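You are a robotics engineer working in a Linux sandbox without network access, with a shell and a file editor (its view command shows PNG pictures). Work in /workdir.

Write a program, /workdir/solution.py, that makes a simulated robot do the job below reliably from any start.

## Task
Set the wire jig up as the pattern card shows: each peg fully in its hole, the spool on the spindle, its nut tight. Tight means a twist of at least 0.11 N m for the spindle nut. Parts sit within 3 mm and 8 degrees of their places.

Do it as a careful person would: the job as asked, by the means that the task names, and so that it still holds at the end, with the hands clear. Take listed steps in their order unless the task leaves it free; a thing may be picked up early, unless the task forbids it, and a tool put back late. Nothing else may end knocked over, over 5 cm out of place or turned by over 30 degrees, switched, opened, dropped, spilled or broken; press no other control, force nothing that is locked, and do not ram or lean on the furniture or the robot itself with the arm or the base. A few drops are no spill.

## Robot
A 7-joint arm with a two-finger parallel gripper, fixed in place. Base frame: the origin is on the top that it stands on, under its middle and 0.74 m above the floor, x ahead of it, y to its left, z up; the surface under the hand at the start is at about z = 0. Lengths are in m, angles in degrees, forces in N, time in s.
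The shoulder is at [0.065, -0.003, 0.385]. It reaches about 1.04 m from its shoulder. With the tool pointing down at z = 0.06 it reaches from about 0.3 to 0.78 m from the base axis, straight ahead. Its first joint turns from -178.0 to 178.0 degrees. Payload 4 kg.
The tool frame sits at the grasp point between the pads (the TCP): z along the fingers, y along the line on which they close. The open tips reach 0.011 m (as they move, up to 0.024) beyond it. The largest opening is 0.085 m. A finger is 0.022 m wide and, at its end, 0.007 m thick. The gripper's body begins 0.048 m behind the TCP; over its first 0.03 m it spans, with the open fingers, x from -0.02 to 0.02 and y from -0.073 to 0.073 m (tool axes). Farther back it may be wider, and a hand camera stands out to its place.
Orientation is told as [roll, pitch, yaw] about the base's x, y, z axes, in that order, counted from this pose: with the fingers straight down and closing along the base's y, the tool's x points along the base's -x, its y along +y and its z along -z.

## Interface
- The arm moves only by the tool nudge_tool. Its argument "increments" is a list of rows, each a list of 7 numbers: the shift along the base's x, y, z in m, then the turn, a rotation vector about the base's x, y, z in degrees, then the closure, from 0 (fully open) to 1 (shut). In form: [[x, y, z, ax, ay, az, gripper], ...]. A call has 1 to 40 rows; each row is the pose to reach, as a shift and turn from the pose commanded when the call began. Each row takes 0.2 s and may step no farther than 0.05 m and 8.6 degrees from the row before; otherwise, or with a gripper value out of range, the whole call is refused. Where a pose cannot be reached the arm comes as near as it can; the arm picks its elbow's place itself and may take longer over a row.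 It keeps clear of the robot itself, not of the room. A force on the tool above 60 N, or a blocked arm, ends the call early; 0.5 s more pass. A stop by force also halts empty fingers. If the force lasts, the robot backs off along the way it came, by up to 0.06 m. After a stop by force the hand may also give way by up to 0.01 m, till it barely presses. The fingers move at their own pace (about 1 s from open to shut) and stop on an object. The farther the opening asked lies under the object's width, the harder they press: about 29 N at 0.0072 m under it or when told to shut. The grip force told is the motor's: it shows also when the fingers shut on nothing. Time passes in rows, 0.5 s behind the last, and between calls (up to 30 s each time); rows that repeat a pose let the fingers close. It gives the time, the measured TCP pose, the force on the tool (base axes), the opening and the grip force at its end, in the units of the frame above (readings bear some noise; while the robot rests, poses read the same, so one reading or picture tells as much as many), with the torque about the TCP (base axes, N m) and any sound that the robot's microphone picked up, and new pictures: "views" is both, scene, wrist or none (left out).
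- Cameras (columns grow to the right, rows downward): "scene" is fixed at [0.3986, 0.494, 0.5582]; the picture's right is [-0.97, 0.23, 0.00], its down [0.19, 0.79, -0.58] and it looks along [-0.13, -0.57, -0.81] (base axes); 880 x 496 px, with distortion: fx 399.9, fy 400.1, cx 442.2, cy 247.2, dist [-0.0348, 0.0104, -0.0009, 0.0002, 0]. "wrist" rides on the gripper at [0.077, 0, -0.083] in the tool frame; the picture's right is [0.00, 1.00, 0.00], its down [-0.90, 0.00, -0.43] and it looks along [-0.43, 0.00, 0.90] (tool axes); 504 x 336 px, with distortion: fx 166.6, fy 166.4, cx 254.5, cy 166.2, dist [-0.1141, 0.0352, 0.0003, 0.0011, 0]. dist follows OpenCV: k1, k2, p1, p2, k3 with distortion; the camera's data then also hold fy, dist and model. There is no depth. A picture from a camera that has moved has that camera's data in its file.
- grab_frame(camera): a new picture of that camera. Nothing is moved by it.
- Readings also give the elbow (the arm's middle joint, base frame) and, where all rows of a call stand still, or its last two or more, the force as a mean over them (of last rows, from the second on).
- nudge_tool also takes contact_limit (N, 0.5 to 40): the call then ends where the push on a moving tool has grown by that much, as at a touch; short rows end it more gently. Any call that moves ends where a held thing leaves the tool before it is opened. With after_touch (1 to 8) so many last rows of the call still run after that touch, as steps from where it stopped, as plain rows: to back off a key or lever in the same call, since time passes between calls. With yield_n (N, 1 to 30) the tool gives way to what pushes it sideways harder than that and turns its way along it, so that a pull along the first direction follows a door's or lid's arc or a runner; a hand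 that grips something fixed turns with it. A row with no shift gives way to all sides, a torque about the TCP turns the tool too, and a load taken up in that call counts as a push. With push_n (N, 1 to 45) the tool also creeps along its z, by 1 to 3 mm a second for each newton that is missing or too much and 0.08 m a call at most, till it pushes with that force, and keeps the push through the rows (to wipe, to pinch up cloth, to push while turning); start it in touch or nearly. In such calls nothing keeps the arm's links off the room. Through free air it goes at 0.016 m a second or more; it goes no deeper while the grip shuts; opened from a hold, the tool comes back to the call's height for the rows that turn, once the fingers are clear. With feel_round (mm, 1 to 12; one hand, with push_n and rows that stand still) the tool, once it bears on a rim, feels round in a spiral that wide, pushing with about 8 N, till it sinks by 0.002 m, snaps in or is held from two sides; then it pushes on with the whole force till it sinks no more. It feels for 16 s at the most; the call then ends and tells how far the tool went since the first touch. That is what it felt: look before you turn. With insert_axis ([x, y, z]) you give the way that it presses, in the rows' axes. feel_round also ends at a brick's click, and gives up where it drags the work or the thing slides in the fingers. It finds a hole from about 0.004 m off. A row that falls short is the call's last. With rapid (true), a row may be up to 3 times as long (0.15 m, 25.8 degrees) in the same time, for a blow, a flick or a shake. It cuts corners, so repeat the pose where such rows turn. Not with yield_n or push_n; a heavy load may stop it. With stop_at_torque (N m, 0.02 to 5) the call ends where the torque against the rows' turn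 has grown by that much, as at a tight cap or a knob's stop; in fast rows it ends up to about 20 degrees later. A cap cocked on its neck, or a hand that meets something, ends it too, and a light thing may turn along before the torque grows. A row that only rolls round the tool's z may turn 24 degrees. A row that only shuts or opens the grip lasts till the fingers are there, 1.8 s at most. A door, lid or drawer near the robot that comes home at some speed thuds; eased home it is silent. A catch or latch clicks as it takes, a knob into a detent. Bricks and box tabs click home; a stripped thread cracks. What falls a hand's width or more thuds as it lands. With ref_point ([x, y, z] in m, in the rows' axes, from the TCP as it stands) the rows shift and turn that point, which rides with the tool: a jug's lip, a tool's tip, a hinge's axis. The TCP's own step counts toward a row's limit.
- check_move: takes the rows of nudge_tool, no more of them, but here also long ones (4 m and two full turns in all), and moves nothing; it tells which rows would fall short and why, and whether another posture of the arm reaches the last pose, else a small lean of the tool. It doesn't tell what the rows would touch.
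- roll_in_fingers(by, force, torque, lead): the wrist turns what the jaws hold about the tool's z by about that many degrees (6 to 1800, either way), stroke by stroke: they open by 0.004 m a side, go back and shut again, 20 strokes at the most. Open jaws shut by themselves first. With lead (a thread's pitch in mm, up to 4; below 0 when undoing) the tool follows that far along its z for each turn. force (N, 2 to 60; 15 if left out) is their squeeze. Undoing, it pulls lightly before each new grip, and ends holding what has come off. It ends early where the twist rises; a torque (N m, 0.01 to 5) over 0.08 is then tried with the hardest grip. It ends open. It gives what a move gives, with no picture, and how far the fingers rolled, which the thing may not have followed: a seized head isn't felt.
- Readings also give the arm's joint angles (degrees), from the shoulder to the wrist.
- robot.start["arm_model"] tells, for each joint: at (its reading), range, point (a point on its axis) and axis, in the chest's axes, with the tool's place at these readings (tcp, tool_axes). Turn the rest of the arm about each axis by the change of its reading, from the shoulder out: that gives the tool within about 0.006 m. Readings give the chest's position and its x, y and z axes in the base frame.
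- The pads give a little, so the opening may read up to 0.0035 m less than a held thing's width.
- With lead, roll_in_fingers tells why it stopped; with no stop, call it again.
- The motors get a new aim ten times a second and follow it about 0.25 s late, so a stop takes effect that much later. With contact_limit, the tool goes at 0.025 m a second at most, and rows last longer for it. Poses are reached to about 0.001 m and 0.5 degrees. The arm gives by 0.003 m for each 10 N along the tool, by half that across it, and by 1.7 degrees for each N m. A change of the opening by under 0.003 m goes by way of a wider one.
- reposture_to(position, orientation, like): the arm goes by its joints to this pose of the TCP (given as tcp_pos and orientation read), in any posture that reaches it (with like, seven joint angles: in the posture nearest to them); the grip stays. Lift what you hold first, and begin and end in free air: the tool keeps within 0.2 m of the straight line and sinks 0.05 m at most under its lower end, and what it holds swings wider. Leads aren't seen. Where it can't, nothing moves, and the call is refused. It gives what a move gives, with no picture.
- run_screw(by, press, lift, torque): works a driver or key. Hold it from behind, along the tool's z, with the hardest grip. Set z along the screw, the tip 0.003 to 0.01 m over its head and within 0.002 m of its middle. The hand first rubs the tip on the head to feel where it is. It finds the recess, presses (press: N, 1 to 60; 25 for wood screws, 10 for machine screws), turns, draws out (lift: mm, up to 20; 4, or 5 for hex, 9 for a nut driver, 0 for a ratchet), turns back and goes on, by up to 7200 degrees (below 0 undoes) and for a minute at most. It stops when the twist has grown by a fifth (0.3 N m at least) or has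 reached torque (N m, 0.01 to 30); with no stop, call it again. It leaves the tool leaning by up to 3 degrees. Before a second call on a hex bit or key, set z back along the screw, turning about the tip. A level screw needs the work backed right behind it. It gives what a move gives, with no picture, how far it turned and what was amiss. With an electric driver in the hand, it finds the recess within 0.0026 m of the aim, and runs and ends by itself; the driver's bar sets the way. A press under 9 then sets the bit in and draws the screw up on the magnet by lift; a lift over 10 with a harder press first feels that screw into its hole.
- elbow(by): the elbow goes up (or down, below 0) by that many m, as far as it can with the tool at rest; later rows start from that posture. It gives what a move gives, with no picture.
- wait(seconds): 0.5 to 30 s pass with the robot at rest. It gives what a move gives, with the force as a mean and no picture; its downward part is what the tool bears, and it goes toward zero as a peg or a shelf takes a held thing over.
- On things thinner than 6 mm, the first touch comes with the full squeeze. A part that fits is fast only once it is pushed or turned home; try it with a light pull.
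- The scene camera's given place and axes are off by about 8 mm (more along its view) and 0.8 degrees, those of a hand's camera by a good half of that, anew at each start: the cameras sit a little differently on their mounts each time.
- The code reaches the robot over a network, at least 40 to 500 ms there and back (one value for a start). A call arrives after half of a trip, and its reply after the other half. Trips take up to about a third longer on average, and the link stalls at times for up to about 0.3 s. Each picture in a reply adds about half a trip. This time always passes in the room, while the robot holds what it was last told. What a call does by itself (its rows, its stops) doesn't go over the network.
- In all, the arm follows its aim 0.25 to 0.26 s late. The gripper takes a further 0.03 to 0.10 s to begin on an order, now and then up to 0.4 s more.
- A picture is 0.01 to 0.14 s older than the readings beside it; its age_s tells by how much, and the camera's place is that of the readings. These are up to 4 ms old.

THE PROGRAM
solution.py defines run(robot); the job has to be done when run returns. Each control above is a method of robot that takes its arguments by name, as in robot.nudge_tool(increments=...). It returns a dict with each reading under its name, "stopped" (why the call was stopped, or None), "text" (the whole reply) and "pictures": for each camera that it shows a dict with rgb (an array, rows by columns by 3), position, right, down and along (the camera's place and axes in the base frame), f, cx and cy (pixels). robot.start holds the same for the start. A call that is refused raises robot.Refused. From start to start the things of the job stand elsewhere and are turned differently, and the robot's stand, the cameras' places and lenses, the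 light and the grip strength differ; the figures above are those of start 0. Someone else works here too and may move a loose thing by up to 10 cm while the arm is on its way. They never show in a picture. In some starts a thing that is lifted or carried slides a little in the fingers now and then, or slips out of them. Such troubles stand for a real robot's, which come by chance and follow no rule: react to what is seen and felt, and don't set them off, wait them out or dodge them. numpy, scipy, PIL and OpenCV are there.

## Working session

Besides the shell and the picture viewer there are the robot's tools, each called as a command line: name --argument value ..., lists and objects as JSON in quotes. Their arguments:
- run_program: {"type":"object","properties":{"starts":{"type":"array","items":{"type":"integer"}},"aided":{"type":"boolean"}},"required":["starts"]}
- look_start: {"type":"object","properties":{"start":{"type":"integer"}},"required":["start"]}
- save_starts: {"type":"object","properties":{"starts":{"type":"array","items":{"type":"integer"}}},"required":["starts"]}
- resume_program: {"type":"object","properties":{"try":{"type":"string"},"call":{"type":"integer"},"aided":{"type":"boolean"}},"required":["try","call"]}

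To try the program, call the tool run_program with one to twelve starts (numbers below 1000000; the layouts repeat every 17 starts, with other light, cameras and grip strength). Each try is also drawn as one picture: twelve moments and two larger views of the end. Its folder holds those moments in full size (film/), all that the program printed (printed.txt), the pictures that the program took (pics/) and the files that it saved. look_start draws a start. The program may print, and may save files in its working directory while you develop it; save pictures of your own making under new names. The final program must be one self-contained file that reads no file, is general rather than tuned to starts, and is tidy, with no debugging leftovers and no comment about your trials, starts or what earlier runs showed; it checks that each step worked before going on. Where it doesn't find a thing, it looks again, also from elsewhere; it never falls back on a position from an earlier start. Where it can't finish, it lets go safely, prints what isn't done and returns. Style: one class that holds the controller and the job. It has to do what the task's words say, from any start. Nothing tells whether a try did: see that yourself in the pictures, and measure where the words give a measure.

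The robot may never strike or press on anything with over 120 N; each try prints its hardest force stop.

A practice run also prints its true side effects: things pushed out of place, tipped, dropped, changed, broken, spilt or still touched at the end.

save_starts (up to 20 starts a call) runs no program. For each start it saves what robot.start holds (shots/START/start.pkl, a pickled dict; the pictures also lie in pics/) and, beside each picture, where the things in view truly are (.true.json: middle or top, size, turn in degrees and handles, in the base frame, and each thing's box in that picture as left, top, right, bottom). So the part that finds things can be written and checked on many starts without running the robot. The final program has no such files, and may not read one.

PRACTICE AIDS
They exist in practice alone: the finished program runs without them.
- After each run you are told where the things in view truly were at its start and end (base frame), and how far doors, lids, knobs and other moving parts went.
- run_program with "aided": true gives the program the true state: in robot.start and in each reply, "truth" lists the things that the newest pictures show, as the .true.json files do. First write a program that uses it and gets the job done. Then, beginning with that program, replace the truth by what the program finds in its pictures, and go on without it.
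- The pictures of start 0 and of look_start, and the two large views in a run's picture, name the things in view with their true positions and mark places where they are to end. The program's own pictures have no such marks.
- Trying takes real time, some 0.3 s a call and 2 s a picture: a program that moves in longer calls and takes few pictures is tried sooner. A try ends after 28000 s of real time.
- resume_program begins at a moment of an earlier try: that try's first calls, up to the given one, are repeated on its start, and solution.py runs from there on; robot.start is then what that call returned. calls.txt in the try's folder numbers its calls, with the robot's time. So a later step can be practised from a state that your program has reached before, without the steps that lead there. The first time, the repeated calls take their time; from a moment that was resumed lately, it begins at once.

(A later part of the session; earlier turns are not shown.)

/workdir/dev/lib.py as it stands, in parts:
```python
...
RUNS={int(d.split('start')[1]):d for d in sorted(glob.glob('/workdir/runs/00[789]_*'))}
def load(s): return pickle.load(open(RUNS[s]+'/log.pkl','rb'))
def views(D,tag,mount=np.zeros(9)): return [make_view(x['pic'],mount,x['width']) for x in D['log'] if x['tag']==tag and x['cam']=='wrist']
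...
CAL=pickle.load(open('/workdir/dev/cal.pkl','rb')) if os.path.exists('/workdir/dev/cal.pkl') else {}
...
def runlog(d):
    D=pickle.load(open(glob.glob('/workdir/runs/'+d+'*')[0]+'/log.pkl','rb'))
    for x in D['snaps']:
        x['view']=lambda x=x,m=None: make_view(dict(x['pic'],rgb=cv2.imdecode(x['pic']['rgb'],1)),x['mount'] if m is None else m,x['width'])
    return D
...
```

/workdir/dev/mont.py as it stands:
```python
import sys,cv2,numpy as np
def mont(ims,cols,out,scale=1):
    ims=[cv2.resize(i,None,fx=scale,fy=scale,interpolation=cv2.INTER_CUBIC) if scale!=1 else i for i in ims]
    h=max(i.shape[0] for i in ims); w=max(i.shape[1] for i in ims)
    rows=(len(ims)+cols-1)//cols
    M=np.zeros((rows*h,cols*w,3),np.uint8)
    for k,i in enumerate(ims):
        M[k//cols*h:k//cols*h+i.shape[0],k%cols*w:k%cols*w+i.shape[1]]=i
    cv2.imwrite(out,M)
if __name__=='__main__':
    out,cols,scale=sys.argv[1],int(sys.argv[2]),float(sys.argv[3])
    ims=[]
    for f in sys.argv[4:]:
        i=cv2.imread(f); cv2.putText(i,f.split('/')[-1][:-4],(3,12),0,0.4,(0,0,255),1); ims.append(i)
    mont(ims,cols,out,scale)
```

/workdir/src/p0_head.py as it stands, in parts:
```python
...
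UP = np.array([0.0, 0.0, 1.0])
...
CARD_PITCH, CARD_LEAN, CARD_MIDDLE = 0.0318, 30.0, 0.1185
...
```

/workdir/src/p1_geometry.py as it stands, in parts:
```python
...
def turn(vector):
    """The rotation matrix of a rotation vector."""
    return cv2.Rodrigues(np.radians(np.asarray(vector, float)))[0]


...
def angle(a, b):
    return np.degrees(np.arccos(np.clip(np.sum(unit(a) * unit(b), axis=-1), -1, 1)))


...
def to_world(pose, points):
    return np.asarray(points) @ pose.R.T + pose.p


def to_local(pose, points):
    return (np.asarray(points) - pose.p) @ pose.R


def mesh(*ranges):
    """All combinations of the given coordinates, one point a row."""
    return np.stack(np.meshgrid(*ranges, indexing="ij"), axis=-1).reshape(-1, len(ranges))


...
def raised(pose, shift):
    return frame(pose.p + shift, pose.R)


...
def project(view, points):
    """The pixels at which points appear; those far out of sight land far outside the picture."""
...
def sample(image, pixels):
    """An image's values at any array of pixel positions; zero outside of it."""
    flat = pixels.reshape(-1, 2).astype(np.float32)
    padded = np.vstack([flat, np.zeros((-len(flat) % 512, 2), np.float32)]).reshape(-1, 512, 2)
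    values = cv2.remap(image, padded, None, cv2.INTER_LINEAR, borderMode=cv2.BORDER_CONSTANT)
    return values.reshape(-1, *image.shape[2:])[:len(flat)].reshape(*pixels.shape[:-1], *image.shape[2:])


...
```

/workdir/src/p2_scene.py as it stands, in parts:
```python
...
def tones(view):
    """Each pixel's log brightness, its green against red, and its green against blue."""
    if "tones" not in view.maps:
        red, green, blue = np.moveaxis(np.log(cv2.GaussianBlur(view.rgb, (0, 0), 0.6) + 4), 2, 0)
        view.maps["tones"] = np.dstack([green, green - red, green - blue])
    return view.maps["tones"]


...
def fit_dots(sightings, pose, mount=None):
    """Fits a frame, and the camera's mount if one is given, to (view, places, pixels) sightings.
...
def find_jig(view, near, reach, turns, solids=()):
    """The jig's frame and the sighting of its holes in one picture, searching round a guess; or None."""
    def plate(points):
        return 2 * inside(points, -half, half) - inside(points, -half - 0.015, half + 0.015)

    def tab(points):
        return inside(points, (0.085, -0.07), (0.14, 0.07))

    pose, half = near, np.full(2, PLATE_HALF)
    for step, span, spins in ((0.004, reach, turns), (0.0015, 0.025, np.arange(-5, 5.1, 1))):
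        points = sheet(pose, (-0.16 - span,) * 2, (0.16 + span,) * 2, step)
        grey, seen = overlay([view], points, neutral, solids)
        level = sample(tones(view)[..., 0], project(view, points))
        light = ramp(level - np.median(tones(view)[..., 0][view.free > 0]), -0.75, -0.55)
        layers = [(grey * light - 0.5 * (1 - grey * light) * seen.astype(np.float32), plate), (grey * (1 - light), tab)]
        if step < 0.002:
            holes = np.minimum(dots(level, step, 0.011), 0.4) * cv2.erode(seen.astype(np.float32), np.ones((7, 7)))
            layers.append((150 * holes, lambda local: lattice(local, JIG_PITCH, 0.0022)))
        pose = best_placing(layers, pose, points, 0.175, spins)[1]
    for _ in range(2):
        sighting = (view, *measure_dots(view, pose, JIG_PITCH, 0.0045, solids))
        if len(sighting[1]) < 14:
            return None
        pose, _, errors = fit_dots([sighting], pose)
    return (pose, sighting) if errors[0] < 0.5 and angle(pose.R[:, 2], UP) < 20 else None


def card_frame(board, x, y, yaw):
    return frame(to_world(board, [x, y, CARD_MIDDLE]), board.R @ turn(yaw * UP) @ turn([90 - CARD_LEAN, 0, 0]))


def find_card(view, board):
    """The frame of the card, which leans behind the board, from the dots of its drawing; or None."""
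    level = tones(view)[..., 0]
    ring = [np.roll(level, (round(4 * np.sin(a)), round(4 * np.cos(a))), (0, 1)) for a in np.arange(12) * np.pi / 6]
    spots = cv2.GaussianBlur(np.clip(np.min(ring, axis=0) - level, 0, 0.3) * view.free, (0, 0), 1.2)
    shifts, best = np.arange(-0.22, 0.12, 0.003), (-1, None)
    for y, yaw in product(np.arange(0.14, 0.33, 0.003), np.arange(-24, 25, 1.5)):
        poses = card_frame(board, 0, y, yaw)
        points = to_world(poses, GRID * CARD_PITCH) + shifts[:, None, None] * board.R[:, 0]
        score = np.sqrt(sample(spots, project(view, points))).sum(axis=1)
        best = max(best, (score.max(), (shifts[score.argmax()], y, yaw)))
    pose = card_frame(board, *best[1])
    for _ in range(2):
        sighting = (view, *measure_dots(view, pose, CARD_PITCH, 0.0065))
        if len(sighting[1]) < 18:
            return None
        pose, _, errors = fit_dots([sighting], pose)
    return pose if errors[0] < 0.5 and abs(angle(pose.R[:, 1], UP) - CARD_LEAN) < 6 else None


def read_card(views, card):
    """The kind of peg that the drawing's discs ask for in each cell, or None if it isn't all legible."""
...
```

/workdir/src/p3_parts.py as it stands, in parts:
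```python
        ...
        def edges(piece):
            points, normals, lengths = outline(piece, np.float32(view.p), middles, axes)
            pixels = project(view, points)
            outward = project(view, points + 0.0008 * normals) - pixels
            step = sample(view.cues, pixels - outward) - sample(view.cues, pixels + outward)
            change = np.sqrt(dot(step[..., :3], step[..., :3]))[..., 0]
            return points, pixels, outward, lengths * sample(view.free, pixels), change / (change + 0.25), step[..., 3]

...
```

View /tmp/m.png

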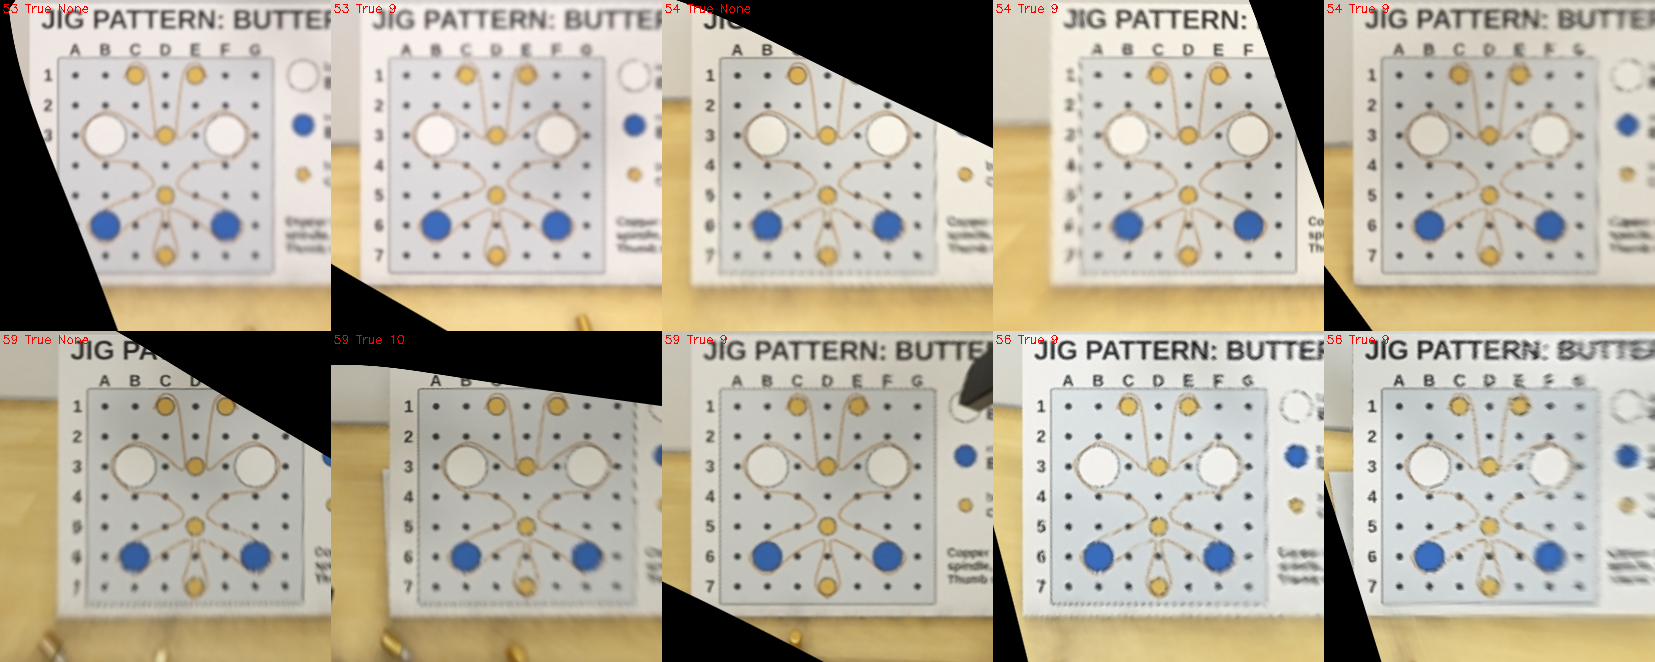

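```bash
cd /workdir; python - <<'E'
import re
p='src/p2_scene.py'; s=open(p).read()
s=s.replace('''def find_card(view, board):''','''def panel_edges(view, card):
    """How much lighter the paper is than the drawing's grey panel, across each of the panel's edges."""
    contrasts = []
    for side in (turn(degrees * UP) for degrees in (0, 90, 180, 270)):
        pairs = mesh([3.35, 3.76], np.arange(-2.5, 3), [0.0]).reshape(2, -1, 3) @ side.T * CARD_PITCH
        pixels = project(view, to_world(card, pairs))
        panel, paper = sample(tones(view)[..., 0], pixels)
        contrasts.append(np.median((paper - panel) * (sample(view.free, pixels).min(axis=0) > 0.99)))
    return np.array(contrasts)


def find_card(view, board):''')
s=s.replace('''        pose, _, errors = fit_dots([sighting], pose)
    return pose if errors[0] < 0.5 and abs(angle(pose.R[:, 1], UP) - CARD_LEAN) < 6 else None
''','''        pose, _, errors = fit_dots([sighting], pose)
        neighbours = [raised(pose, pose.R @ shift * CARD_PITCH) for shift in mesh([0, -1, 1], [0, -1, 1], [0])]
        pose = max(neighbours, key=lambda card: panel_edges(view, card).clip(-0.05, 0.05).sum())
    upright = abs(angle(pose.R[:, 1], UP) - CARD_LEAN) < 6
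    return pose if errors[0] < 0.5 and upright and np.sum(panel_edges(view, pose) > 0.025) >= 3 else None
''')
open(p,'w').write(s)
E
cat > /tmp/a.py <<'E'
exec(open('/workdir/dev/lib.py').read())
for d in sorted(glob.glob('/workdir/runs/012*')):
    D=runlog(d.split('/')[-1]); b=D['board']
    for x in D['snaps']:
        if 'read_pattern' in x['stack']:
            v=x['view'](); c=find_card(v,b); p=c and read_card([v],c)
            print(d[-2:],c and (to_local(b,c.p),panel_edges(v,c)),p and ' '.join(k[0]+'ABCDEFG'[a]+str(r+1) for (a,r),k in p.items()))
for s in RUNS:
    if s not in CAL: continue
    D=load(s); b=CAL[s]['board']
    for v in views(D,'card'):
        c=find_card(v,b); p=c and read_card([v],c)
        print(s,c and (to_local(b,c.p)-to_local(b,CAL[s]['card'].p),panel_edges(v,c)),p and ' '.join(k[0]+'ABCDEFG'[a]+str(r+1) for (a,r),k in p.items()))
E
python /tmp/a.py
```

```text
53 (array([-0.117,  0.236,  0.117]), array([0.069, 0.069, 0.036, 0.025], dtype=float32)) None
53 (array([-0.116,  0.236,  0.115]), array([0.075, 0.078, 0.071, 0.026], dtype=float32)) lB3 mB6 bC1 bD3 bD5 bD7 bE1 lF3 mF6
54 (array([-0.044,  0.231,  0.089]), array([0.071, 0.   , 0.083, 0.09 ], dtype=float32)) None
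54 (array([-0.041,  0.247,  0.118]), array([0.089, 0.079, 0.071, 0.032], dtype=float32)) None
54 (array([-0.038,  0.243,  0.114]), array([0.063, 0.081, 0.092, 0.033], dtype=float32)) lB3 mB6 bC1 bD3 bD5 bD7 bE1 lF3 mF6
56 (array([-0.028,  0.239,  0.115]), array([0.061, 0.056, 0.06 , 0.044], dtype=float32)) lB3 mB6 bC1 bD3 bD5 bD7 bE1 lF3 mF6
56 (array([-0.024,  0.238,  0.117]), array([0.044, 0.079, 0.064, 0.054], dtype=float32)) lB3 mB6 bC1 bD3 bD5 bD7 bE1 lF3 mF6
57 (array([-0.04 ,  0.23 ,  0.125]), array([0.07 , 0.041, 0.072, 0.044], dtype=float32)) None
57 (array([-0.047,  0.228,  0.122]), array([0.039, 0.063, 0.07 , 0.038], dtype=float32)) lB3 mB6 bC1 bD3 bD5 bD7 bE1 lF3 mF6
57 (array([-0.043,  0.226,  0.122]), array([0.068, 0.086, 0.069, 0.039], dtype=float32)) lB3 mB6 bC1 bD3 bD5 bD7 bE1 lF3 mF6
58 (array([-0.073,  0.219,  0.112]), array([0.087, 0.076, 0.078, 0.032], dtype=float32)) None
58 (array([-0.065,  0.226,  0.118]), array([0.073, 0.081, 0.082, 0.033], dtype=float32)) lB3 mB6 bC1 bD3 bD5 bD7 bE1 lF3 mF6
58 (array([-0.064,  0.222,  0.114]), array([0.082, 0.091, 0.082, 0.048], dtype=float32)) lB3 mB6 bC1 bD3 bD5 bD7 bE1 lF3 mF6
59 (array([-0.041,  0.197,  0.126]), array([0.066, 0.035, 0.067, 0.032], dtype=float32)) None
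59 (array([-0.045,  0.18 ,  0.099]), array([0.069, 0.006, 0.076, 0.081], dtype=float32)) None
59 (array([-0.047,  0.185,  0.116]), array([0.077, 0.092, 0.064, 0.031], dtype=float32)) lB3 mB6 bC1 bD3 bD5 bD7 bE1 lF3 mF6
60 None None
60 (array([-0.036,  0.224,  0.127]), array([0.08 , 0.085, 0.08 , 0.035], dtype=float32)) lB3 mB6 bC1 bD3 bD5 bD7 bE1 lF3 mF6
61 (array([-0.042,  0.238,  0.114]), array([0.072, 0.071, 0.08 , 0.035], dtype=float32)) lB3 mB6 bC1 bD3 bD5 bD7 bE1 lF3 mF6
61 (array([-0.041,  0.239,  0.11 ]), array([0.053, 0.071, 0.076, 0.051], dtype=float32)) lB3 mB6 bC1 bD3 bD5 bD7 bE1 lF3 mF6
62 (array([-0.068,  0.209,  0.118]), array([0.096, 0.085, 0.083, 0.057], dtype=float32)) lB3 mB6 bC1 bD3 bD5 bD7 bE1 lF3 mF6
62 (array([-0.066,  0.209,  0.119]), array([0.082, 0.093, 0.088, 0.045], dtype=float32)) lB3 mB6 bC1 bD3 bD5 bD7 bE1 lF3 mF6
64 (array([-0.064,  0.265,  0.116]), array([0.065, 0.066, 0.069, 0.027], dtype=float32)) lB3 mB6 bC1 bD3 bD5 bD7 bE1 lF3 mF6
64 (array([-0.062,  0.265,  0.117]), array([0.05 , 0.083, 0.075, 0.023], dtype=float32)) lB3 mB6 bC1 bD3 bD5 bD7 bE1 lF3 mF6
65 (array([-0.016,  0.237,  0.115]), array([0.078, 0.076, 0.082, 0.053], dtype=float32)) lB3 mB6 bC1 bD3 bD5 bD7 bE1 lF3 mF6
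65 (array([-0.016,  0.237,  0.115]), array([0.082, 0.091, 0.093, 0.042], dtype=float32)) lB3 mB6 bC1 bD3 bD5 bD7 bE1 lF3 mF6
67 (array([-0.095,  0.205,  0.115]), array([0.077, 0.064, 0.037, 0.027], dtype=float32)) None
67 (array([-0.09 ,  0.206,  0.118]), array([0.054, 0.078, 0.067, 0.025], dtype=float32)) lB3 mB6 bC1 bD3 bD5 bD7 bE1 lF3 mF6
67 (array([-0.09 ,  0.204,  0.115]), array([0.088, 0.088, 0.079, 0.04 ], dtype=float32)) lB3 mB6 bC1 bD3 bD5 bD7 bE1 lF3 mF6
18 (array([-0.002, -0.007, -0.021]), array([0.095, 0.   , 0.036, 0.096], dtype=float32)) None
20 (array([-0.033, -0.016, -0.026]), array([0.098, 0.002, 0.032, 0.097], dtype=float32)) None
34 (array([-0.004, -0.018, -0.03 ]), array([0.092, 0.024, 0.04 , 0.04 ], dtype=float32)) None
36 (array([-0.002, -0.014, -0.031]), array([0.114, 0.003, 0.044, 0.12 ], dtype=float32)) None
37 (array([-0.002, -0.014, -0.032]), array([0.106, 0.001, 0.039, 0.11 ], dtype=float32)) None
38 (array([-0.004, -0.016, -0.018]), array([0.094, 0.004, 0.04 , 0.116], dtype=float32)) None
39 (array([ 0.002, -0.013, -0.027]), array([0.112, 0.026, 0.084, 0.112], dtype=float32)) None
40 (array([ 0.003, -0.018, -0.026]), array([0.067, 0.001, 0.057, 0.066], dtype=float32)) None
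41 None None
42 (array([-0.002, -0.014, -0.027]), array([0.081, 0.01 , 0.039, 0.097], dtype=float32)) None
43 (array([ 0.004, -0.011,  0.003]), array([0.075, 0.081, 0.079, 0.046], dtype=float32)) lB3 mB6 bC1 bD3 bD5 bD7 bE1 lF3 mF6
44 None None
45 (array([-0.005, -0.016, -0.031]), array([0.107, 0.001, 0.081, 0.094], dtype=float32)) None
46 (array([ 0.002, -0.013, -0.036]), array([0.067, 0.   , 0.096, 0.1  ], dtype=float32)) None
47 (array([ 0.001,  0.001, -0.007]), array([0.061, 0.035, 0.   , 0.036], dtype=float32)) None
48 None None
49 (array([-0.002, -0.019, -0.024]), array([0.092, 0.   , 0.04 , 0.122], dtype=float32)) None
50 None None
```

```bash
cd /workdir; python - <<'E'
p='src/p2_scene.py'; s=open(p).read()
a=s.index('def panel_edges'); b=s.index('def find_card')
s=s[:a]+'''def panel_edges(view, card):
    """How much lighter the paper is than the drawing's grey panel, across the panel's two sides."""
    pairs = mesh([3.35, -3.35, 3.76, -3.76], np.arange(-2.5, 3), [0.0]).reshape(2, 2, -1, 3) * CARD_PITCH
    pixels = project(view, to_world(card, pairs))
    panel, paper = sample(tones(view)[..., 0], pixels)
    return np.median((paper - panel) * (sample(view.free, pixels).min(axis=0) > 0.99), axis=1)


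'''+s[b:]
s=s.replace('''        neighbours = [raised(pose, pose.R @ shift * CARD_PITCH) for shift in mesh([0, -1, 1], [0, -1, 1], [0])]
        pose = max(neighbours, key=lambda card: panel_edges(view, card).clip(-0.05, 0.05).sum())
    upright = abs(angle(pose.R[:, 1], UP) - CARD_LEAN) < 6
    return pose if errors[0] < 0.5 and upright and np.sum(panel_edges(view, pose) > 0.025) >= 3 else None
''','''        pose = max((raised(pose, pose.R[:, 0] * columns * CARD_PITCH) for columns in (0, -1, 1)),
                   key=lambda card: panel_edges(view, card).clip(-0.05, 0.05).sum())
    standing = abs(angle(pose.R[:, 1], UP) - CARD_LEAN) < 6 and abs(pose.p[2] - CARD_MIDDLE) < 0.014
    return pose if errors[0] < 0.5 and standing and panel_edges(view, pose).min() > 0.02 else None
''')
open(p,'w').write(s)
E
python /tmp/a.py | cut -c1-130
```

```text
53 (array([-0.117,  0.236,  0.117]), array([0.069, 0.036], dtype=float32)) None
53 (array([-0.116,  0.236,  0.115]), array([0.075, 0.071], dtype=float32)) lB3 mB6 bC1 bD3 bD5 bD7 bE1 lF3 mF6
54 (array([-0.043,  0.246,  0.116]), array([0.069, 0.081], dtype=float32)) None
54 (array([-0.041,  0.247,  0.118]), array([0.089, 0.071], dtype=float32)) None
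54 (array([-0.038,  0.243,  0.114]), array([0.063, 0.092], dtype=float32)) lB3 mB6 bC1 bD3 bD5 bD7 bE1 lF3 mF6
56 (array([-0.028,  0.239,  0.115]), array([0.061, 0.06 ], dtype=float32)) lB3 mB6 bC1 bD3 bD5 bD7 bE1 lF3 mF6
56 (array([-0.024,  0.238,  0.117]), array([0.044, 0.064], dtype=float32)) lB3 mB6 bC1 bD3 bD5 bD7 bE1 lF3 mF6
57 (array([-0.04 ,  0.23 ,  0.125]), array([0.07 , 0.072], dtype=float32)) None
57 (array([-0.047,  0.228,  0.122]), array([0.039, 0.07 ], dtype=float32)) lB3 mB6 bC1 bD3 bD5 bD7 bE1 lF3 mF6
57 (array([-0.043,  0.226,  0.122]), array([0.068, 0.069], dtype=float32)) lB3 mB6 bC1 bD3 bD5 bD7 bE1 lF3 mF6
58 (array([-0.073,  0.219,  0.112]), array([0.087, 0.078], dtype=float32)) None
58 (array([-0.065,  0.226,  0.118]), array([0.073, 0.082], dtype=float32)) lB3 mB6 bC1 bD3 bD5 bD7 bE1 lF3 mF6
58 (array([-0.064,  0.222,  0.114]), array([0.082, 0.082], dtype=float32)) lB3 mB6 bC1 bD3 bD5 bD7 bE1 lF3 mF6
59 (array([-0.041,  0.197,  0.126]), array([0.066, 0.067], dtype=float32)) None
59 (array([-0.046,  0.196,  0.126]), array([0.068, 0.076], dtype=float32)) None
59 (array([-0.047,  0.185,  0.116]), array([0.077, 0.064], dtype=float32)) lB3 mB6 bC1 bD3 bD5 bD7 bE1 lF3 mF6
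60 None None
60 (array([-0.036,  0.224,  0.127]), array([0.08, 0.08], dtype=float32)) lB3 mB6 bC1 bD3 bD5 bD7 bE1 lF3 mF6
61 (array([-0.042,  0.238,  0.114]), array([0.072, 0.08 ], dtype=float32)) lB3 mB6 bC1 bD3 bD5 bD7 bE1 lF3 mF6
61 (array([-0.041,  0.239,  0.11 ]), array([0.053, 0.076], dtype=float32)) lB3 mB6 bC1 bD3 bD5 bD7 bE1 lF3 mF6
62 (array([-0.068,  0.209,  0.118]), array([0.096, 0.083], dtype=float32)) lB3 mB6 bC1 bD3 bD5 bD7 bE1 lF3 mF6
62 (array([-0.066,  0.209,  0.119]), array([0.082, 0.088], dtype=float32)) lB3 mB6 bC1 bD3 bD5 bD7 bE1 lF3 mF6
64 (array([-0.064,  0.265,  0.116]), array([0.065, 0.069], dtype=float32)) lB3 mB6 bC1 bD3 bD5 bD7 bE1 lF3 mF6
64 (array([-0.062,  0.265,  0.117]), array([0.05 , 0.075], dtype=float32)) lB3 mB6 bC1 bD3 bD5 bD7 bE1 lF3 mF6
65 (array([-0.016,  0.237,  0.115]), array([0.078, 0.082], dtype=float32)) lB3 mB6 bC1 bD3 bD5 bD7 bE1 lF3 mF6
65 (array([-0.016,  0.237,  0.115]), array([0.082, 0.093], dtype=float32)) lB3 mB6 bC1 bD3 bD5 bD7 bE1 lF3 mF6
67 (array([-0.095,  0.205,  0.115]), array([0.077, 0.037], dtype=float32)) None
67 (array([-0.09 ,  0.206,  0.118]), array([0.054, 0.067], dtype=float32)) lB3 mB6 bC1 bD3 bD5 bD7 bE1 lF3 mF6
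67 (array([-0.09 ,  0.204,  0.115]), array([0.088, 0.079], dtype=float32)) lB3 mB6 bC1 bD3 bD5 bD7 bE1 lF3 mF6
18 None None
20 None None
34 None None
36 None None
37 None None
38 None None
39 (array([0.   , 0.003, 0.001]), array([0.108, 0.042], dtype=float32)) None
40 (array([ 0.   , -0.003,  0.001]), array([0.067, 0.027], dtype=float32)) None
41 None None
42 None None
43 (array([ 0.004, -0.011,  0.003]), array([0.075, 0.079], dtype=float32)) lB3 mB6 bC1 bD3 bD5 bD7 bE1 lF3 mF6
44 None None
45 (array([-0.005,  0.   , -0.003]), array([0.107, 0.04 ], dtype=float32)) None
46 (array([ 0.002,  0.002, -0.009]), array([0.032, 0.096], dtype=float32)) None
47 None None
48 None None
49 None None
50 None None
```

```bash
cd /workdir; cat runs/012_start56/log.txt | grep -v '^ *> \(touch\|bring\|locate_jig\)' | cut -c1-190 | head -330
```

```text
 > find_fixtures @0/0
  > unwind 90.0000 @0/9
     * reposture_to {} [456.5 239.  380.2] F [0.1, 0.1, 0.8] q [31. 22.  0. 83.  0. 75. 90.] None
  < unwind True  9s
  > search_jig . @15/33
  < search_jig None [520.5 177.   26.8] [ 6.6 -2.5 -8.3] 10s
  > read_pattern @15/43
     * elbow {'by': 0.3} [368.  175.7 315.3] F [1.2, 0.1, -0.5] q [ 83.   9.  32. 126.  36.  44.  26.] None ('out of reach, approached as far as the arm can', 'row 1')
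     * elbow {'by': 0.3} [631.9  78.  330.6] F [0.7, 0.9, -0.2] q [36. 33. 23. 86. 19. 52. 51.] None ('out of reach, approached as far as the arm can', 'row 1')
  < read_pattern .  37s
  > calibrate @29/80
     * elbow {'by': 0.3} [670.4 174.  316. ] F [0.9, 0.5, -0.6] q [ 35.  69.   9.  22.  34. 108.  35.] None ('out of reach, approached as far as the arm can', 'row 1')
     * elbow {'by': 0.3} [467.7 136.2  98.2] F [0.5, 0.2, -0.5] q [ 49.  46.  17. 129. -59. -16.  96.] None ('out of reach, approached as far as the arm can', 'row 1')
   > unwind 59.0679 @46/106
      * reposture_to {} [466.9 234.5 380.4] F [-0.1, 0.0, 0.7] q [29. 23. -1. 82.  0. 75. 59.] None
   < unwind True  5s
  < calibrate None [514.  179.1  34.2] [ 0.3 -0.6 -0.8][-5.2 -2.4 -8.   0.2 -0.2 -0.5 -0.3 -0.8 -1.7] 54s
 < find_fixtures None ['bD3', 'bD5', 'lB3', 'lF3', 'mB6', 'mF6', 'bD7', 'bC1', 'bE1', 'sle', 'nle'] 140s
 > survey @62/140
 < survey None s0.84 n0.82 l0.81 m0.78 m0.78 l0.77 b0.76 b0.74 b0.71 b0.63 b0.56 51s
 > inspect large former[708.  337.7  30. ] 0.81 @91/192
 < inspect large former[709.2 337.7  29.3] 1.01 err [ 0.9 -0.8  0. ] tilt 39/40 19s
 > plan_pick large former[709.2 337.7  29.3] 1.01 large former in B3 @106/211
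 < plan_pick large former[ 1.   0.  18.5] 0.00  2s
 > pick large former[709.2 337.7  29.3] 1.01 large former[ 1.   0.  18.5] 0.00 @106/213
    snap 22
    seen_at 0.94 large former
  < touch 0.0001 F [0.4, 0.3, 1.3] 2s
 < pick None held [ 1.3  0.  18.7] pitch 30 w 0.0280 13s
 > insert large former in B3 @120/225
  < bring pose[550.7 199.   60.9][-28. -12. 113.]  3s
    snap 23 in hand err [-0.1  0.3  1.4] tilt 0/2
  < locate_jig None [514.4 179.4  34.4] [ 0.6 -0.3 -0.5] 1s
  < touch 0.0146 F [-0.2, 0.2, -0.1] 4s
    * nudge_tool {'feel_round': 3} [549.4 199.3  61.7] F [2.4, -1.3, 6.2] q [51. 58. 17. 98. 40. 28. 55.] None ('mean force', [-0.55, -0.24, 7.36]) ('the tool went since the first touch', [-
 < insert True  40s
 > press_home large former in B3 @149/269
  < touch 0.0043 F [-0.1, -0.8, -0.2] 4s
 < press_home True  8s
 > inspect medium former[416.7 275.5  30. ] 0.78 @158/277
    * elbow {'by': 0.3} [531.7 295.8  73.5] F [-0.2, 0.0, -0.3] q [ 23.  58. -17.  82.  21.  43. 107.] None ('out of reach, approached as far as the arm can', 'row 1')
 < inspect medium former[415.9 275.6  21. ] 0.78 err [ 1.9 -0.4 -0.5] tilt 0/0 14s
 > plan_pick medium former[415.9 275.6  21. ] 0.78 medium former in B6 @167/292
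 < plan_pick medium former[ 0.  0. 16.] 0.00  1s
 > pick medium former[415.9 275.6  21. ] 0.78 medium former[ 0.  0. 16.] 0.00 @167/293
    snap 27
    seen_at 0.66 medium former
  < touch -0.0004 F [-0.5, 0.0, -0.2] 3s
 < pick None held [-0.3  0.  15.3] pitch 0 w 0.0199 13s
 > insert medium former in B6 @180/305
     * elbow {'by': 0.3} [415.8 275.2  91.2] F [-0.5, -0.2, 1.1] q [ 28.  47. -14. 106.  20.  30. 124.] None ('out of reach, approached as far as the arm can', 'row 1')
  < bring pose[514.2 236.1  59.5][ -0.   0. 137.]  3s
    snap 28 in hand err [ 0.9  1.  -0.5] tilt 0/0
  < locate_jig None [514.8 179.2  34.6] [ 1.1 -0.5 -0.3] 1s
  < touch 0.0039 F [0.3, 1.6, 0.1] 4s
 < insert True  12s
 > press_home medium former in B6 @193/320
  < touch 0.0045 F [-0.6, -0.6, 0.7] 4s
 < press_home True  8s
 > inspect medium former[570.8 449.4  22. ] 0.78 @201/329
 < inspect medium former[571.1 449.5  21. ] 0.84 err [ 1.1 -0.5 -0.5] tilt 0/0 17s
 > plan_pick medium former[571.1 449.5  21. ] 0.84 medium former in F6 @209/345
 < plan_pick medium former[ 0.  0. 16.] 0.00  1s
 > pick medium former[571.1 449.5  21. ] 0.84 medium former[ 0.  0. 16.] 0.00 @209/346
    snap 32
    seen_at 0.66 medium former
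  < touch -0.0006 F [-0.8, -0.8, 0.5] 3s
 < pick None held [-0.1  0.  15.4] pitch 0 w 0.0197 13s
 > insert medium former in F6 @224/359
  < bring pose[458.  179.4  59.8][ -0.  -0. 141.]  4s
    snap 33 in hand err [ 1.1 -0.5  2.3] tilt 0/1
     snap 34 in hand err [ 0.8 -0.8  2.4] tilt 0/1
  < locate_jig None [514.8 179.4  33.8] [ 1.1 -0.3 -1.3] 5s
  < bring pose[458.  179.6  58.7][ -1.  -0. 141.]  2s
  < touch 0.0068 F [-0.1, -0.9, 0.2] 6s
 < insert True  20s
 > press_home medium former in F6 @239/382
  < touch 0.0055 F [-1.1, -0.1, 0.2] 5s
 < press_home True  9s
 > inspect brass peg[611.2 431.8  21. ] 0.89 @247/391
 < inspect brass peg[611.6 431.8  21. ] 0.87 err [ 1.6 -0.2 -0.5] tilt 0/0 24s
 > plan_pick brass peg[611.6 431.8  21. ] 0.87 brass peg in D3 @257/415
 < plan_pick brass peg[-1.   0.  17.2] 0.00  1s
 > pick brass peg[611.6 431.8  21. ] 0.87 brass peg[-1.   0.  17.2] 0.00 @257/416
    snap 38
    seen_at 0.75 brass peg
  < touch -0.0013 F [-0.7, 0.5, -0.7] 3s
 < pick None held [-1.7  0.  17. ] pitch 0 w 0.0121 17s
 > insert brass peg in D3 @278/433
  < bring pose[529.2 167.   61. ][-0. -0. 55.]  4s
    snap 39 in hand err [ 0.2 -0.9 -0.2] tilt 0/1
  < locate_jig None [514.  179.2  34. ] [ 0.3 -0.5 -0.7] 1s
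  < touch 0.0040 F [0.0, -0.4, -0.3] 7s
 < insert True  15s
 > press_home brass peg in D3 @290/450
  < touch 0.0046 F [-0.7, 0.4, 0.3] 5s
 < press_home True  9s
 > inspect large former[725.  428.2  34. ] 0.77 @298/459
 < inspect large former[730.6 428.   21. ] 0.85 err [ 0.6 -0.  -0.5] tilt 0/0 15s
 > plan_pick large former[730.6 428.   21. ] 0.85 large former in F3 @306/474
 < plan_pick large former[ 0.   0.  16.5] 0.00  2s
 > pick large former[730.6 428.   21. ] 0.85 large former[ 0.   0.  16.5] 0.00 @306/476
    snap 43
    seen_at 0.74 large former
  < touch 0.0000 F [-1.2, 0.3, -0.3] 2s
 < pick None held [ 0.1  0.  16.5] pitch -20 w 0.0280 12s
 > insert large former in F3 @320/488
  < bring pose[497.1 132.   59.9][ 13. -14.  43.]  4s
    snap 44 in hand err [ 0.2 -0.6  0.3] tilt 1/2
  < locate_jig None [514.  179.3  33.9] [ 0.3 -0.4 -1.1] 1s
  < touch 0.0049 F [-0.5, 0.8, 0.1] 5s
 < insert True  13s
 > press_home large former in F3 @333/503
    * elbow {'by': 0.3} [496.5 132.  100.3] F [0.3, 0.1, 0.0] q [ -5.  45. -16. 118. -35.   8.  89.] None ('out of reach, approached as far as the arm can', 'row 1')
  < touch 0.0052 F [-0.2, -0.2, 0.3] 4s
 < press_home True  10s
 > inspect brass peg[675.5 180.7  14. ] 0.76 @344/513
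    * elbow {'by': 0.3} [602.  136.3  86.9] F [0.6, -0.8, -0.3] q [32. 73. 23. 48. -2. 84. 51.] None ('out of reach, approached as far as the arm can', 'row 1')
    * elbow {'by': 0.3} [600.7 148.9  91.6] F [0.3, 0.5, -0.2] q [ 18.  81.  13.  27. -11. 103. -23.] None ('out of reach, approached as far as the arm can', 'row 1')
 < inspect brass peg[675.1 182.3  21. ] 0.99 err [ 0.1  0.3 -0.5] tilt 0/0 21s
 > plan_pick brass peg[675.1 182.3  21. ] 0.99 brass peg in D5 @357/534
 < plan_pick brass peg[ 0.   0.  17.2] 0.00  1s
 > pick brass peg[675.1 182.3  21. ] 0.99 brass peg[ 0.   0.  17.2] 0.00 @357/535
    snap 48
    seen_at 0.64 brass peg
  < touch -0.0004 F [-0.6, -0.5, 0.5] 2s
 < pick None held [ 0.5  0.  16.9] pitch -10 w 0.0120 13s
 > insert brass peg in D5 @372/548
     * elbow {'by': 0.3} [672.3 183.9  92.2] F [-0.4, 0.1, -0.2] q [ 30.  62.  19.  67. -10.  49. -59.] None ('out of reach, approached as far as the arm can', 'row 1')
  < bring pose[497.6 195.7  60.7][ -9.  -3. -69.]  4s
    snap 49 in hand err [ 0.7 -0.6 -0.4] tilt 0/0
  < locate_jig None [514.1 180.   34.1] [ 0.4  0.3 -1.1] 1s
  < touch 0.0132 F [0.0, -0.3, -0.9] 4s
    * nudge_tool {'feel_round': 3} [497.5 195.2  60.6] F [-1.3, -0.4, 0.5] q [ 40.  52.  17. 104. -12.  22. -63.] stopped in row 3: it sank and bears again, or is held from two sides; the co
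 < insert True  32s
 > press_home brass peg in D5 @393/583
  < touch 0.0046 F [-0.2, -1.5, 1.2] 4s
 < press_home True  7s
 > inspect brass peg[794.3 285.4   6. ] 0.74 @402/591
 < inspect brass peg[792.3 289.2   6. ] 1.09 err [0.3 0.  0. ] tilt 90/90 16s
 > plan_pick brass peg[792.3 289.2   6. ] 1.09 brass peg in D7 @411/606
 > plan_pick brass peg[792.3 289.2   6. ] 1.09 brass peg in C1 @411/607
 > plan_pick brass peg[792.3 289.2   6. ] 1.09 brass peg in E1 @411/607
 > plan_pick brass peg[792.3 289.2   6. ] 1.09 lying @411/608
 < plan_pick brass peg[ 0.   0.  23.2] 0.00  4s
 > pick brass peg[792.3 289.2   6. ] 1.09 brass peg[ 0.   0.  23.2] 0.00 @411/612
    snap 53
    seen_at 0.92 brass peg
  < touch -0.0004 F [1.2, -0.2, 0.1] 3s
 < pick None held [-0.2  0.  24.2] pitch -110 w 0.0121 15s
 > set_down @429/627
     * elbow {'by': 0.3} [784.4 293.4  96.2] F [-0.7, -0.5, -1.0] q [ 32.  80.  22.  23.  -4.  67. -58.] None ('out of reach, approached as far as the arm can', 'row 1')
  < bring pose[421.4 347.6  28.8][-14. -14. -44.]  5s
  < touch 0.0057 F [-0.5, 0.2, 0.4] 4s
 > inspect brass peg[429.  347.4   5.7] 1.00 @439/637
    * elbow {'by': 0.3} [420.9 347.8  88.9] F [-0.5, 0.5, -0.4] q [ 64.  48.  15. 110.  25.  12. -79.] None ('out of reach, approached as far as the arm can', 'row 1')
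    * elbow {'by': 0.3} [368.8 402.   84.4] F [-0.7, -0.2, 0.2] q [ 26.  57. -14.  94. -30.  39. -21.] None ('out of reach, approached as far as the arm can', 'row 1')
 < inspect brass peg[430.8 347.7   6. ] 1.09 err [ 0.3 -0.4  0. ] tilt 90/90 17s
 > plan_pick brass peg[430.8 347.7   6. ] 1.09 brass peg in D7 @452/654
 < plan_pick brass peg[ 1.   0.  27.2] 0.00  2s
 > pick brass peg[430.8 347.7   6. ] 1.09 brass peg[ 1.   0.  27.2] 0.00 @452/655
    snap 57
    seen_at 0.75 brass peg
  < touch 0.0004 F [0.6, 0.1, 0.4] 16s
 < pick None held [ 1.2  0.  27.6] pitch -50 w 0.0118 25s
 > insert brass peg in D7 @466/681
  < bring pose[449.7 222.3  61.2][-25. -44. -30.]  4s
    snap 58 in hand err [0.1 0.4 0.1] tilt 1/1
  < locate_jig None [514.1 179.8  33.5] [ 0.5  0.1 -1.6] 2s
  < touch 0.0051 F [-0.3, -0.1, 0.3] 5s
 < insert True  16s
 > press_home brass peg in D7 @480/699
    * elbow {'by': 0.3} [449.9 222.4 100.9] F [-0.1, -0.6, -0.4] q [ 62.  59.   8. 138. -42. -56. -23.] None ('out of reach, approached as far as the arm can', 'row 1')
  < touch 0.0051 F [-0.4, 0.7, 1.6] 4s
 < press_home True  10s
 > inspect brass peg[665.6 473.5  14. ] 0.71 @491/710
    * elbow {'by': 0.3} [471.3 221.2 107.6] F [-0.5, 0.3, -0.3] q [ 37.  45.  14. 103. -18.  34. -17.] None ('out of reach, approached as far as the arm can', 'row 1')
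 < inspect brass peg[664.5 474.4  21. ] 0.98 err [ 0.5  0.4 -0.5] tilt 0/0 21s
 > plan_pick brass peg[664.5 474.4  21. ] 0.98 brass peg in C1 @504/730
 < plan_pick brass peg[ 0.   0.  17.2] 0.00  1s
 > pick brass peg[664.5 474.4  21. ] 0.98 brass peg[ 0.   0.  17.2] 0.00 @504/732
    snap 62
    seen_at 0.88 brass peg
  < touch 0.0001 F [-1.0, -0.1, 0.3] 3s
 < pick None held [ 0.1  0.  16.1] pitch 10 w 0.0117 14s
 > insert brass peg in C1 @519/746
     * elbow {'by': 0.3} [664.2 471.5  91.7] F [0.5, -0.4, -1.0] q [  39.   80.   24.   21.  -32.   73. -134.] None ('out of reach, approached as far as the arm can', 'row 1')
  < bring pose[569.5 149.3  59.3][   7.   -7. -136.]  6s
    snap 63 in hand err [0.9 0.7 0. ] tilt 0/0
  < locate_jig None [514.8 179.6  34.2] [ 1.  -0.1 -0.9] 2s
  < touch 0.0131 F [-1.2, -0.5, -0.5] 5s
    * nudge_tool {'feel_round': 3} [569.3 148.8  59.8] F [-1.3, 0.6, 0.4] q [ 21.  54.  16.  98. -44.  30. -94.] stopped in row 3: it sank and bears again, or is held from two sides; the com
 < insert True  23s
 > press_home brass peg in C1 @534/771
  < touch 0.0044 F [-0.3, -0.5, 1.4] 5s
 < press_home True  9s
 > inspect brass peg[628.8 210.4  30. ] 0.63 @542/780
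    * elbow {'by': 0.3} [572.  150.8 109.4] F [0.8, 0.5, 0.6] q [  22.   50.    9.   88.  -10.   42. -123.] None ('out of reach, approached as far as the arm can', 'row 1')
 < inspect brass peg[620.4 202.4  27.8] 0.81 err [ 0.9  0.2 -0.2] tilt 44/46 23s
 > plan_pick brass peg[620.4 202.4  27.8] 0.81 brass peg in E1 @552/803
 < plan_pick brass peg[ 4.   0.  20.2] 0.00  8s
 > pick brass peg[620.4 202.4  27.8] 0.81 brass peg[ 4.   0.  20.2] 0.00 @552/810
    snap 67
    seen_at 0.49 brass peg
  < touch 0.0002 F [0.8, 0.0, -0.1] 3s
 < pick None held [ 4.1  0.  20.5] pitch -30 w 0.0121 20s
 > insert brass peg in E1 @575/830
  < bring pose[549.8 134.9  60.1][ -21.   21. -136.]  3s
    snap 68 in hand err [ 0.5  0.9 -0.6] tilt 0/3
     * elbow {'by': 0.3} [550.4 134.7 102.5] F [-0.1, -0.1, -0.6] q [  32.   65.   15.   64.    5.   76. -145.] None ('out of reach, approached as far as the arm can', 'row 1')
     snap 69 in hand err [ 0.4  0.8 -0.2] tilt 30/33
  < locate_jig None [514.9 179.9  34.1] [ 1.2  0.3 -1.2] 11s
  < bring pose[549.9 135.2  59.8][ -21.   21. -136.]  5s
  < touch 0.0047 F [-1.1, -0.9, 0.5] 7s
 < insert True  28s
 > press_home brass peg in E1 @596/861
  < touch 0.0047 F [-0.6, -0.1, 0.1] 5s
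 < press_home True  10s
 > inspect spool[351.6 -13.   38. ] 0.84 @604/871
 < inspect spool[350.8 -13.8  23. ] 1.25 err [1.8 0.2 0. ] tilt 0/0 15s
 > plan_pick spool[350.8 -13.8  23. ] 1.25 spool on the spindle @612/886
 < plan_pick spool[ 0.   0.  12.8] 0.00  2s
 > pick spool[350.8 -13.8  23. ] 1.25 spool[ 0.   0.  12.8] 0.00 @612/888
    snap 73
    seen_at 1.15 spool
  < touch -0.0005 F [0.0, 0.1, 0.7] 3s
 < pick None held [ 1.3  0.  12.5] pitch 0 w 0.0537 15s
 > insert spool on the spindle @626/903
  < bring pose[448.2  85.6  44.8][   0.   -0. -133.]  2s
    snap 74 in hand err [0.3 0.4 9.3] tilt 0/2
     snap 75 in hand err [-0.2  1.6  8.6] tilt 0/2
  < locate_jig None [514.9 180.   34.2] [ 1.1  0.4 -0.9] 12s
  < bring pose[448.1  85.8  45.5][  -0.   -0. -133.]  4s
  < touch 0.0372 F [0.1, -0.4, -0.5] 5s
    * nudge_tool {'feel_round': 3} [447.5  86.   55.1] F [3.6, 2.5, 8.0] q [  13.   48.    3.  116.  -14.   18. -118.] None ('mean force', [0.28, 0.1, 6.51]) ('the tool went since the first 
  < bring pose[448.1  85.8  45.5][  -0.   -0. -133.]  1s
    snap 76 in hand err [-0.3  0.6  8.8] tilt 0/4
     snap 77 in hand err [-0.1  0.7  8.8] tilt 0/4
  < locate_jig None [514.8 180.   34.2] [ 1.1  0.4 -0.9] 9s
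  < bring pose[448.1  85.8  45.6][  -0.   -0. -133.]  3s
  < touch 0.0371 F [-0.1, 0.3, -0.1] 6s
    * nudge_tool {'feel_round': 5} [447.3  86.2  55.7] F [0.6, -0.6, 0.7] q [  16.   48.    5.  116.  -13.   17. -120.] stopped in row 3: it sank and bears again, or is held from two sides; 
  < bring pose[448.1  85.8  45.6][  -0.   -0. -133.]  1s
    snap 78 in hand err [-0.1  1.6  9.7] tilt 0/2
     snap 79 in hand err [0.  1.  9.8] tilt 0/2
  < locate_jig None [514.7 180.1  34.3] [ 1.   0.5 -0.7] 12s
  < bring pose[448.   85.8  45.6][  -0.   -0. -133.]  4s
  < touch 0.0370 F [0.6, 0.7, 0.2] 5s
    * nudge_tool {'feel_round': 7} [447.1  86.4  55.7] F [0.5, -1.3, 1.3] q [  16.   48.    6.  117.  -16.   16. -117.] stopped in row 3: it sank and bears again, or is held from two sides; 
 < insert False  146s
 > set_down @701/1049
  < bring pose[429.4 348.9  23.5][   0.   -0. -133.]  4s
     * nudge_tool {} [430.4 348.5  46.4] F [0.1, -0.4, 0.5] q [  46.   55.    6.   94.   -9.   32. -126.] stopped in row 8: the held thing left the tool; the commanded pose is now the measur
  ! touch the spool left the fingers
 ! set_down the spool left the fingers
 > recover @706/1056
 > survey @709/1058
 < survey None s0.76 n0.75 63s
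 > inspect spool[426.6 350.4  22. ] 0.76 @732/1121
 < inspect spool[424.7 349.3  11. ] 1.14 err [0.7 0.3 0. ] tilt 0/0 24s
 > plan_pick spool[424.7 349.3  11. ] 1.14 spool on the spindle @749/1145
 < plan_pick spool[ 0.   0.  12.8] 0.00  2s
 > pick spool[424.7 349.3  11. ] 1.14 spool[ 0.   0.  12.8] 0.00 @749/1147
    * elbow {'by': 0.3} [426.8 375.2 107.1] F [0.5, 0.4, 0.3] q [  -3.   62.  -38.  115.   65.  -12. -170.] None ('out of reach, approached as far as the arm can', 'row 1')
  > unwind -133.7832 @758/1155
     * reposture_to {} [458.2 234.1 380.6] F [0.4, 0.2, 0.3] q [  30.   22.    0.   83.   -0.   75. -133.] None
  < unwind True  8s
    snap 93
    seen_at 0.94 spool
  < touch 0.0000 F [0.5, 0.2, -1.0] 3s
 < pick None held [-0.4  0.  13.1] pitch 0 w 0.0534 27s
 > insert spool on the spindle @778/1174
  < bring pose[447.2  84.4  46.2][  -0.   -0. -132.]  3s
    snap 94 in hand err [ 0.   0.5 -0.4] tilt 0/0
     snap 95 in hand err [-0.1  0.9 -0.8] tilt 0/0
  < locate_jig None [514.7 179.9  34.3] [ 0.9  0.2 -0.9] 11s
  < bring pose[447.   84.2  45.8][   0.   -0. -132.]  4s
  < touch 0.0042 F [-2.6, 2.3, 0.4] 10s
 < insert True  31s
 > press_home spool on the spindle @799/1208
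  < touch 0.0061 F [-0.3, -0.2, 1.0] 5s
 < press_home True  8s
 > inspect nut[330.4 197.7   6. ] 0.75 @807/1216
    * elbow {'by': 0.3} [350.8 276.9  83.6] F [-0.3, -0.7, 0.0] q [  23.   48.   -2.  135.   50.  -31. -145.] None ('out of reach, approached as far as the arm can', 'row 1')
    * reposture_to {} [266.6 307.2 169.4] F [-0.9, 0.7, -0.7] q [  57.   30.    1.  120.   -1.   31. -154.] None
 < inspect nut[330.2 196.8   9. ] 1.14 err [ 0.2 -0.2 -0. ] tilt 0/0 46s
 > plan_pick nut[330.2 196.8   9. ] 1.14 nut tight on the spindle @828/1262
 < plan_pick nut[ 0.   0.  19.7] 0.00  3s
 > pick nut[330.2 196.8   9. ] 1.14 nut[ 0.   0.  19.7] 0.00 @828/1265
    * elbow {'by': 0.3} [262.1 246.3  81.8] F [0.3, 0.3, 0.4] q [ 14.  49. -11. 131. -69.  23. -24.] None ('out of reach, approached as far as the arm can', 'row 1')
    snap 99
    seen_at 0.90 nut
  < touch -0.0009 F [-1.3, 0.2, 0.0] 3s
    * nudge_tool {} [330.6 196.8  95.4] F [-0.1, 0.6, -0.4] q [ 58.  42.  30. 129. -57.  23. -70.] stopped in row 6: the held thing left the tool; the commanded pose is now the measured one 
 ! pick the nut left the fingers
 > recover @858/1289
 > survey @860/1291
    * elbow {'by': 0.3} [329.7 196.4 130. ] F [0.0, 0.9, -0.2] q [ 51.  34.  20. 128. -30.  22. -95.] None ('out of reach, approached as far as the arm can', 'row 1')
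    * elbow {'by': 0.3} [287.9 132.1 177.2] F [-0.7, -0.6, 0.4] q [  50.   30.   30.  126.  -22.   45. -120.] None ('out of reach, approached as far as the arm can', 'row 1')
    * elbow {'by': 0.3} [393.7 238.6 177.2] F [0.7, -0.6, 0.5] q [  46.   41.   22.   97.  -19.   60. -132.] None ('out of reach, approached as far as the arm can', 'row 1')
    * elbow {'by': 0.3} [499.1 347.  176.9] F [0.8, 0.5, 0.6] q [  38.   57.    6.   59.   -9.   79. -148.] None ('out of reach, approached as far as the arm can', 'row 1')
 < survey None n0.65 54s
 > inspect nut[333.2 194.9   6. ] 0.65 @887/1345
 < inspect nut[332.6 194.6   9. ] 0.88 err [ 0.6 -0.4 -0. ] tilt 0/0 36s
 > plan_pick nut[332.6 194.6   9. ] 0.88 nut tight on the spindle @907/1381
 < plan_pick nut[ 0.   0.  19.7] 0.00  2s
 > pick nut[332.6 194.6   9. ] 0.88 nut[ 0.   0.  19.7] 0.00 @907/1383
    * elbow {'by': 0.3} [299.3 203.3  86.2] F [0.3, 1.6, 0.0] q [ -6.  58. -13. 120. -46.  39. -58.] None ('out of reach, approached as far as the arm can', 'row 1')
    snap 113
    seen_at 0.91 nut
  < touch -0.0002 F [0.3, -0.2, -0.4] 3s
 < pick None held [-0.5  0.  19.4] pitch 0 w 0.0241 19s
 > insert nut tight on the spindle @932/1402
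  < bring pose[446.7  84.1  73.6][   0.   -0. -147.]  3s
    snap 114 in hand err [ 0.3  0.4 -0.3] tilt 0/0
     * elbow {'by': 0.3} [445.8  84.3 118.8] F [0.3, 0.7, 0.2] q [  21.   39.   13.  117.  -19.   26. -129.] None ('out of reach, approached as far as the arm can', 'row 1')
     snap 115 in hand err [0.3 0.6 0.4] tilt 0/0
  < locate_jig None [514.9 180.   34. ] [ 1.2  0.3 -1.2] 13s
  < bring pose[447.1  84.2  73.2][   0.   -0. -147.]  5s
  < touch 0.0111 F [-1.9, 0.9, 1.4] 6s
 < insert True  31s
 > screw_down @950/1434
    * roll_in_fingers {'by': 1800} [447.   84.2  79.1] F [-0.2, -0.2, -0.3] q [  43.   52.   45.  118.  -63.   38. -160.] None ('mean force', [-0.07, -0.11, 0.09]) ('fingers rolled', 790.0) 
    * roll_in_fingers {'by': 1800} [446.2  84.3  77.2] F [-0.1, 0.4, -0.2] q [  43.   53.   46.  118.  -65.   39. -158.] None ('mean force', [-0.03, -0.11, 0.14]) ('fingers rolled', 900.0) (
    * roll_in_fingers {'by': 1800} [446.6  84.1  74.9] F [0.1, -0.2, -0.4] q [ 24.  46.  17. 117. -33.  22. -56.] the twist at the wrist rose to the torque asked for ('mean force', [0.04, -0
 < screw_down True  303s
 > press_home nut tight on the spindle @1135/1736
    * elbow {'by': 0.3} [447.3  83.8 114.6] F [0.2, 0.3, 0.2] q [ 21.  40.  13. 116. -18.  26. -70.] None ('out of reach, approached as far as the arm can', 'row 1')
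  < touch 0.0058 F [0.5, 0.3, 0.9] 5s
 < press_home True  11s
```

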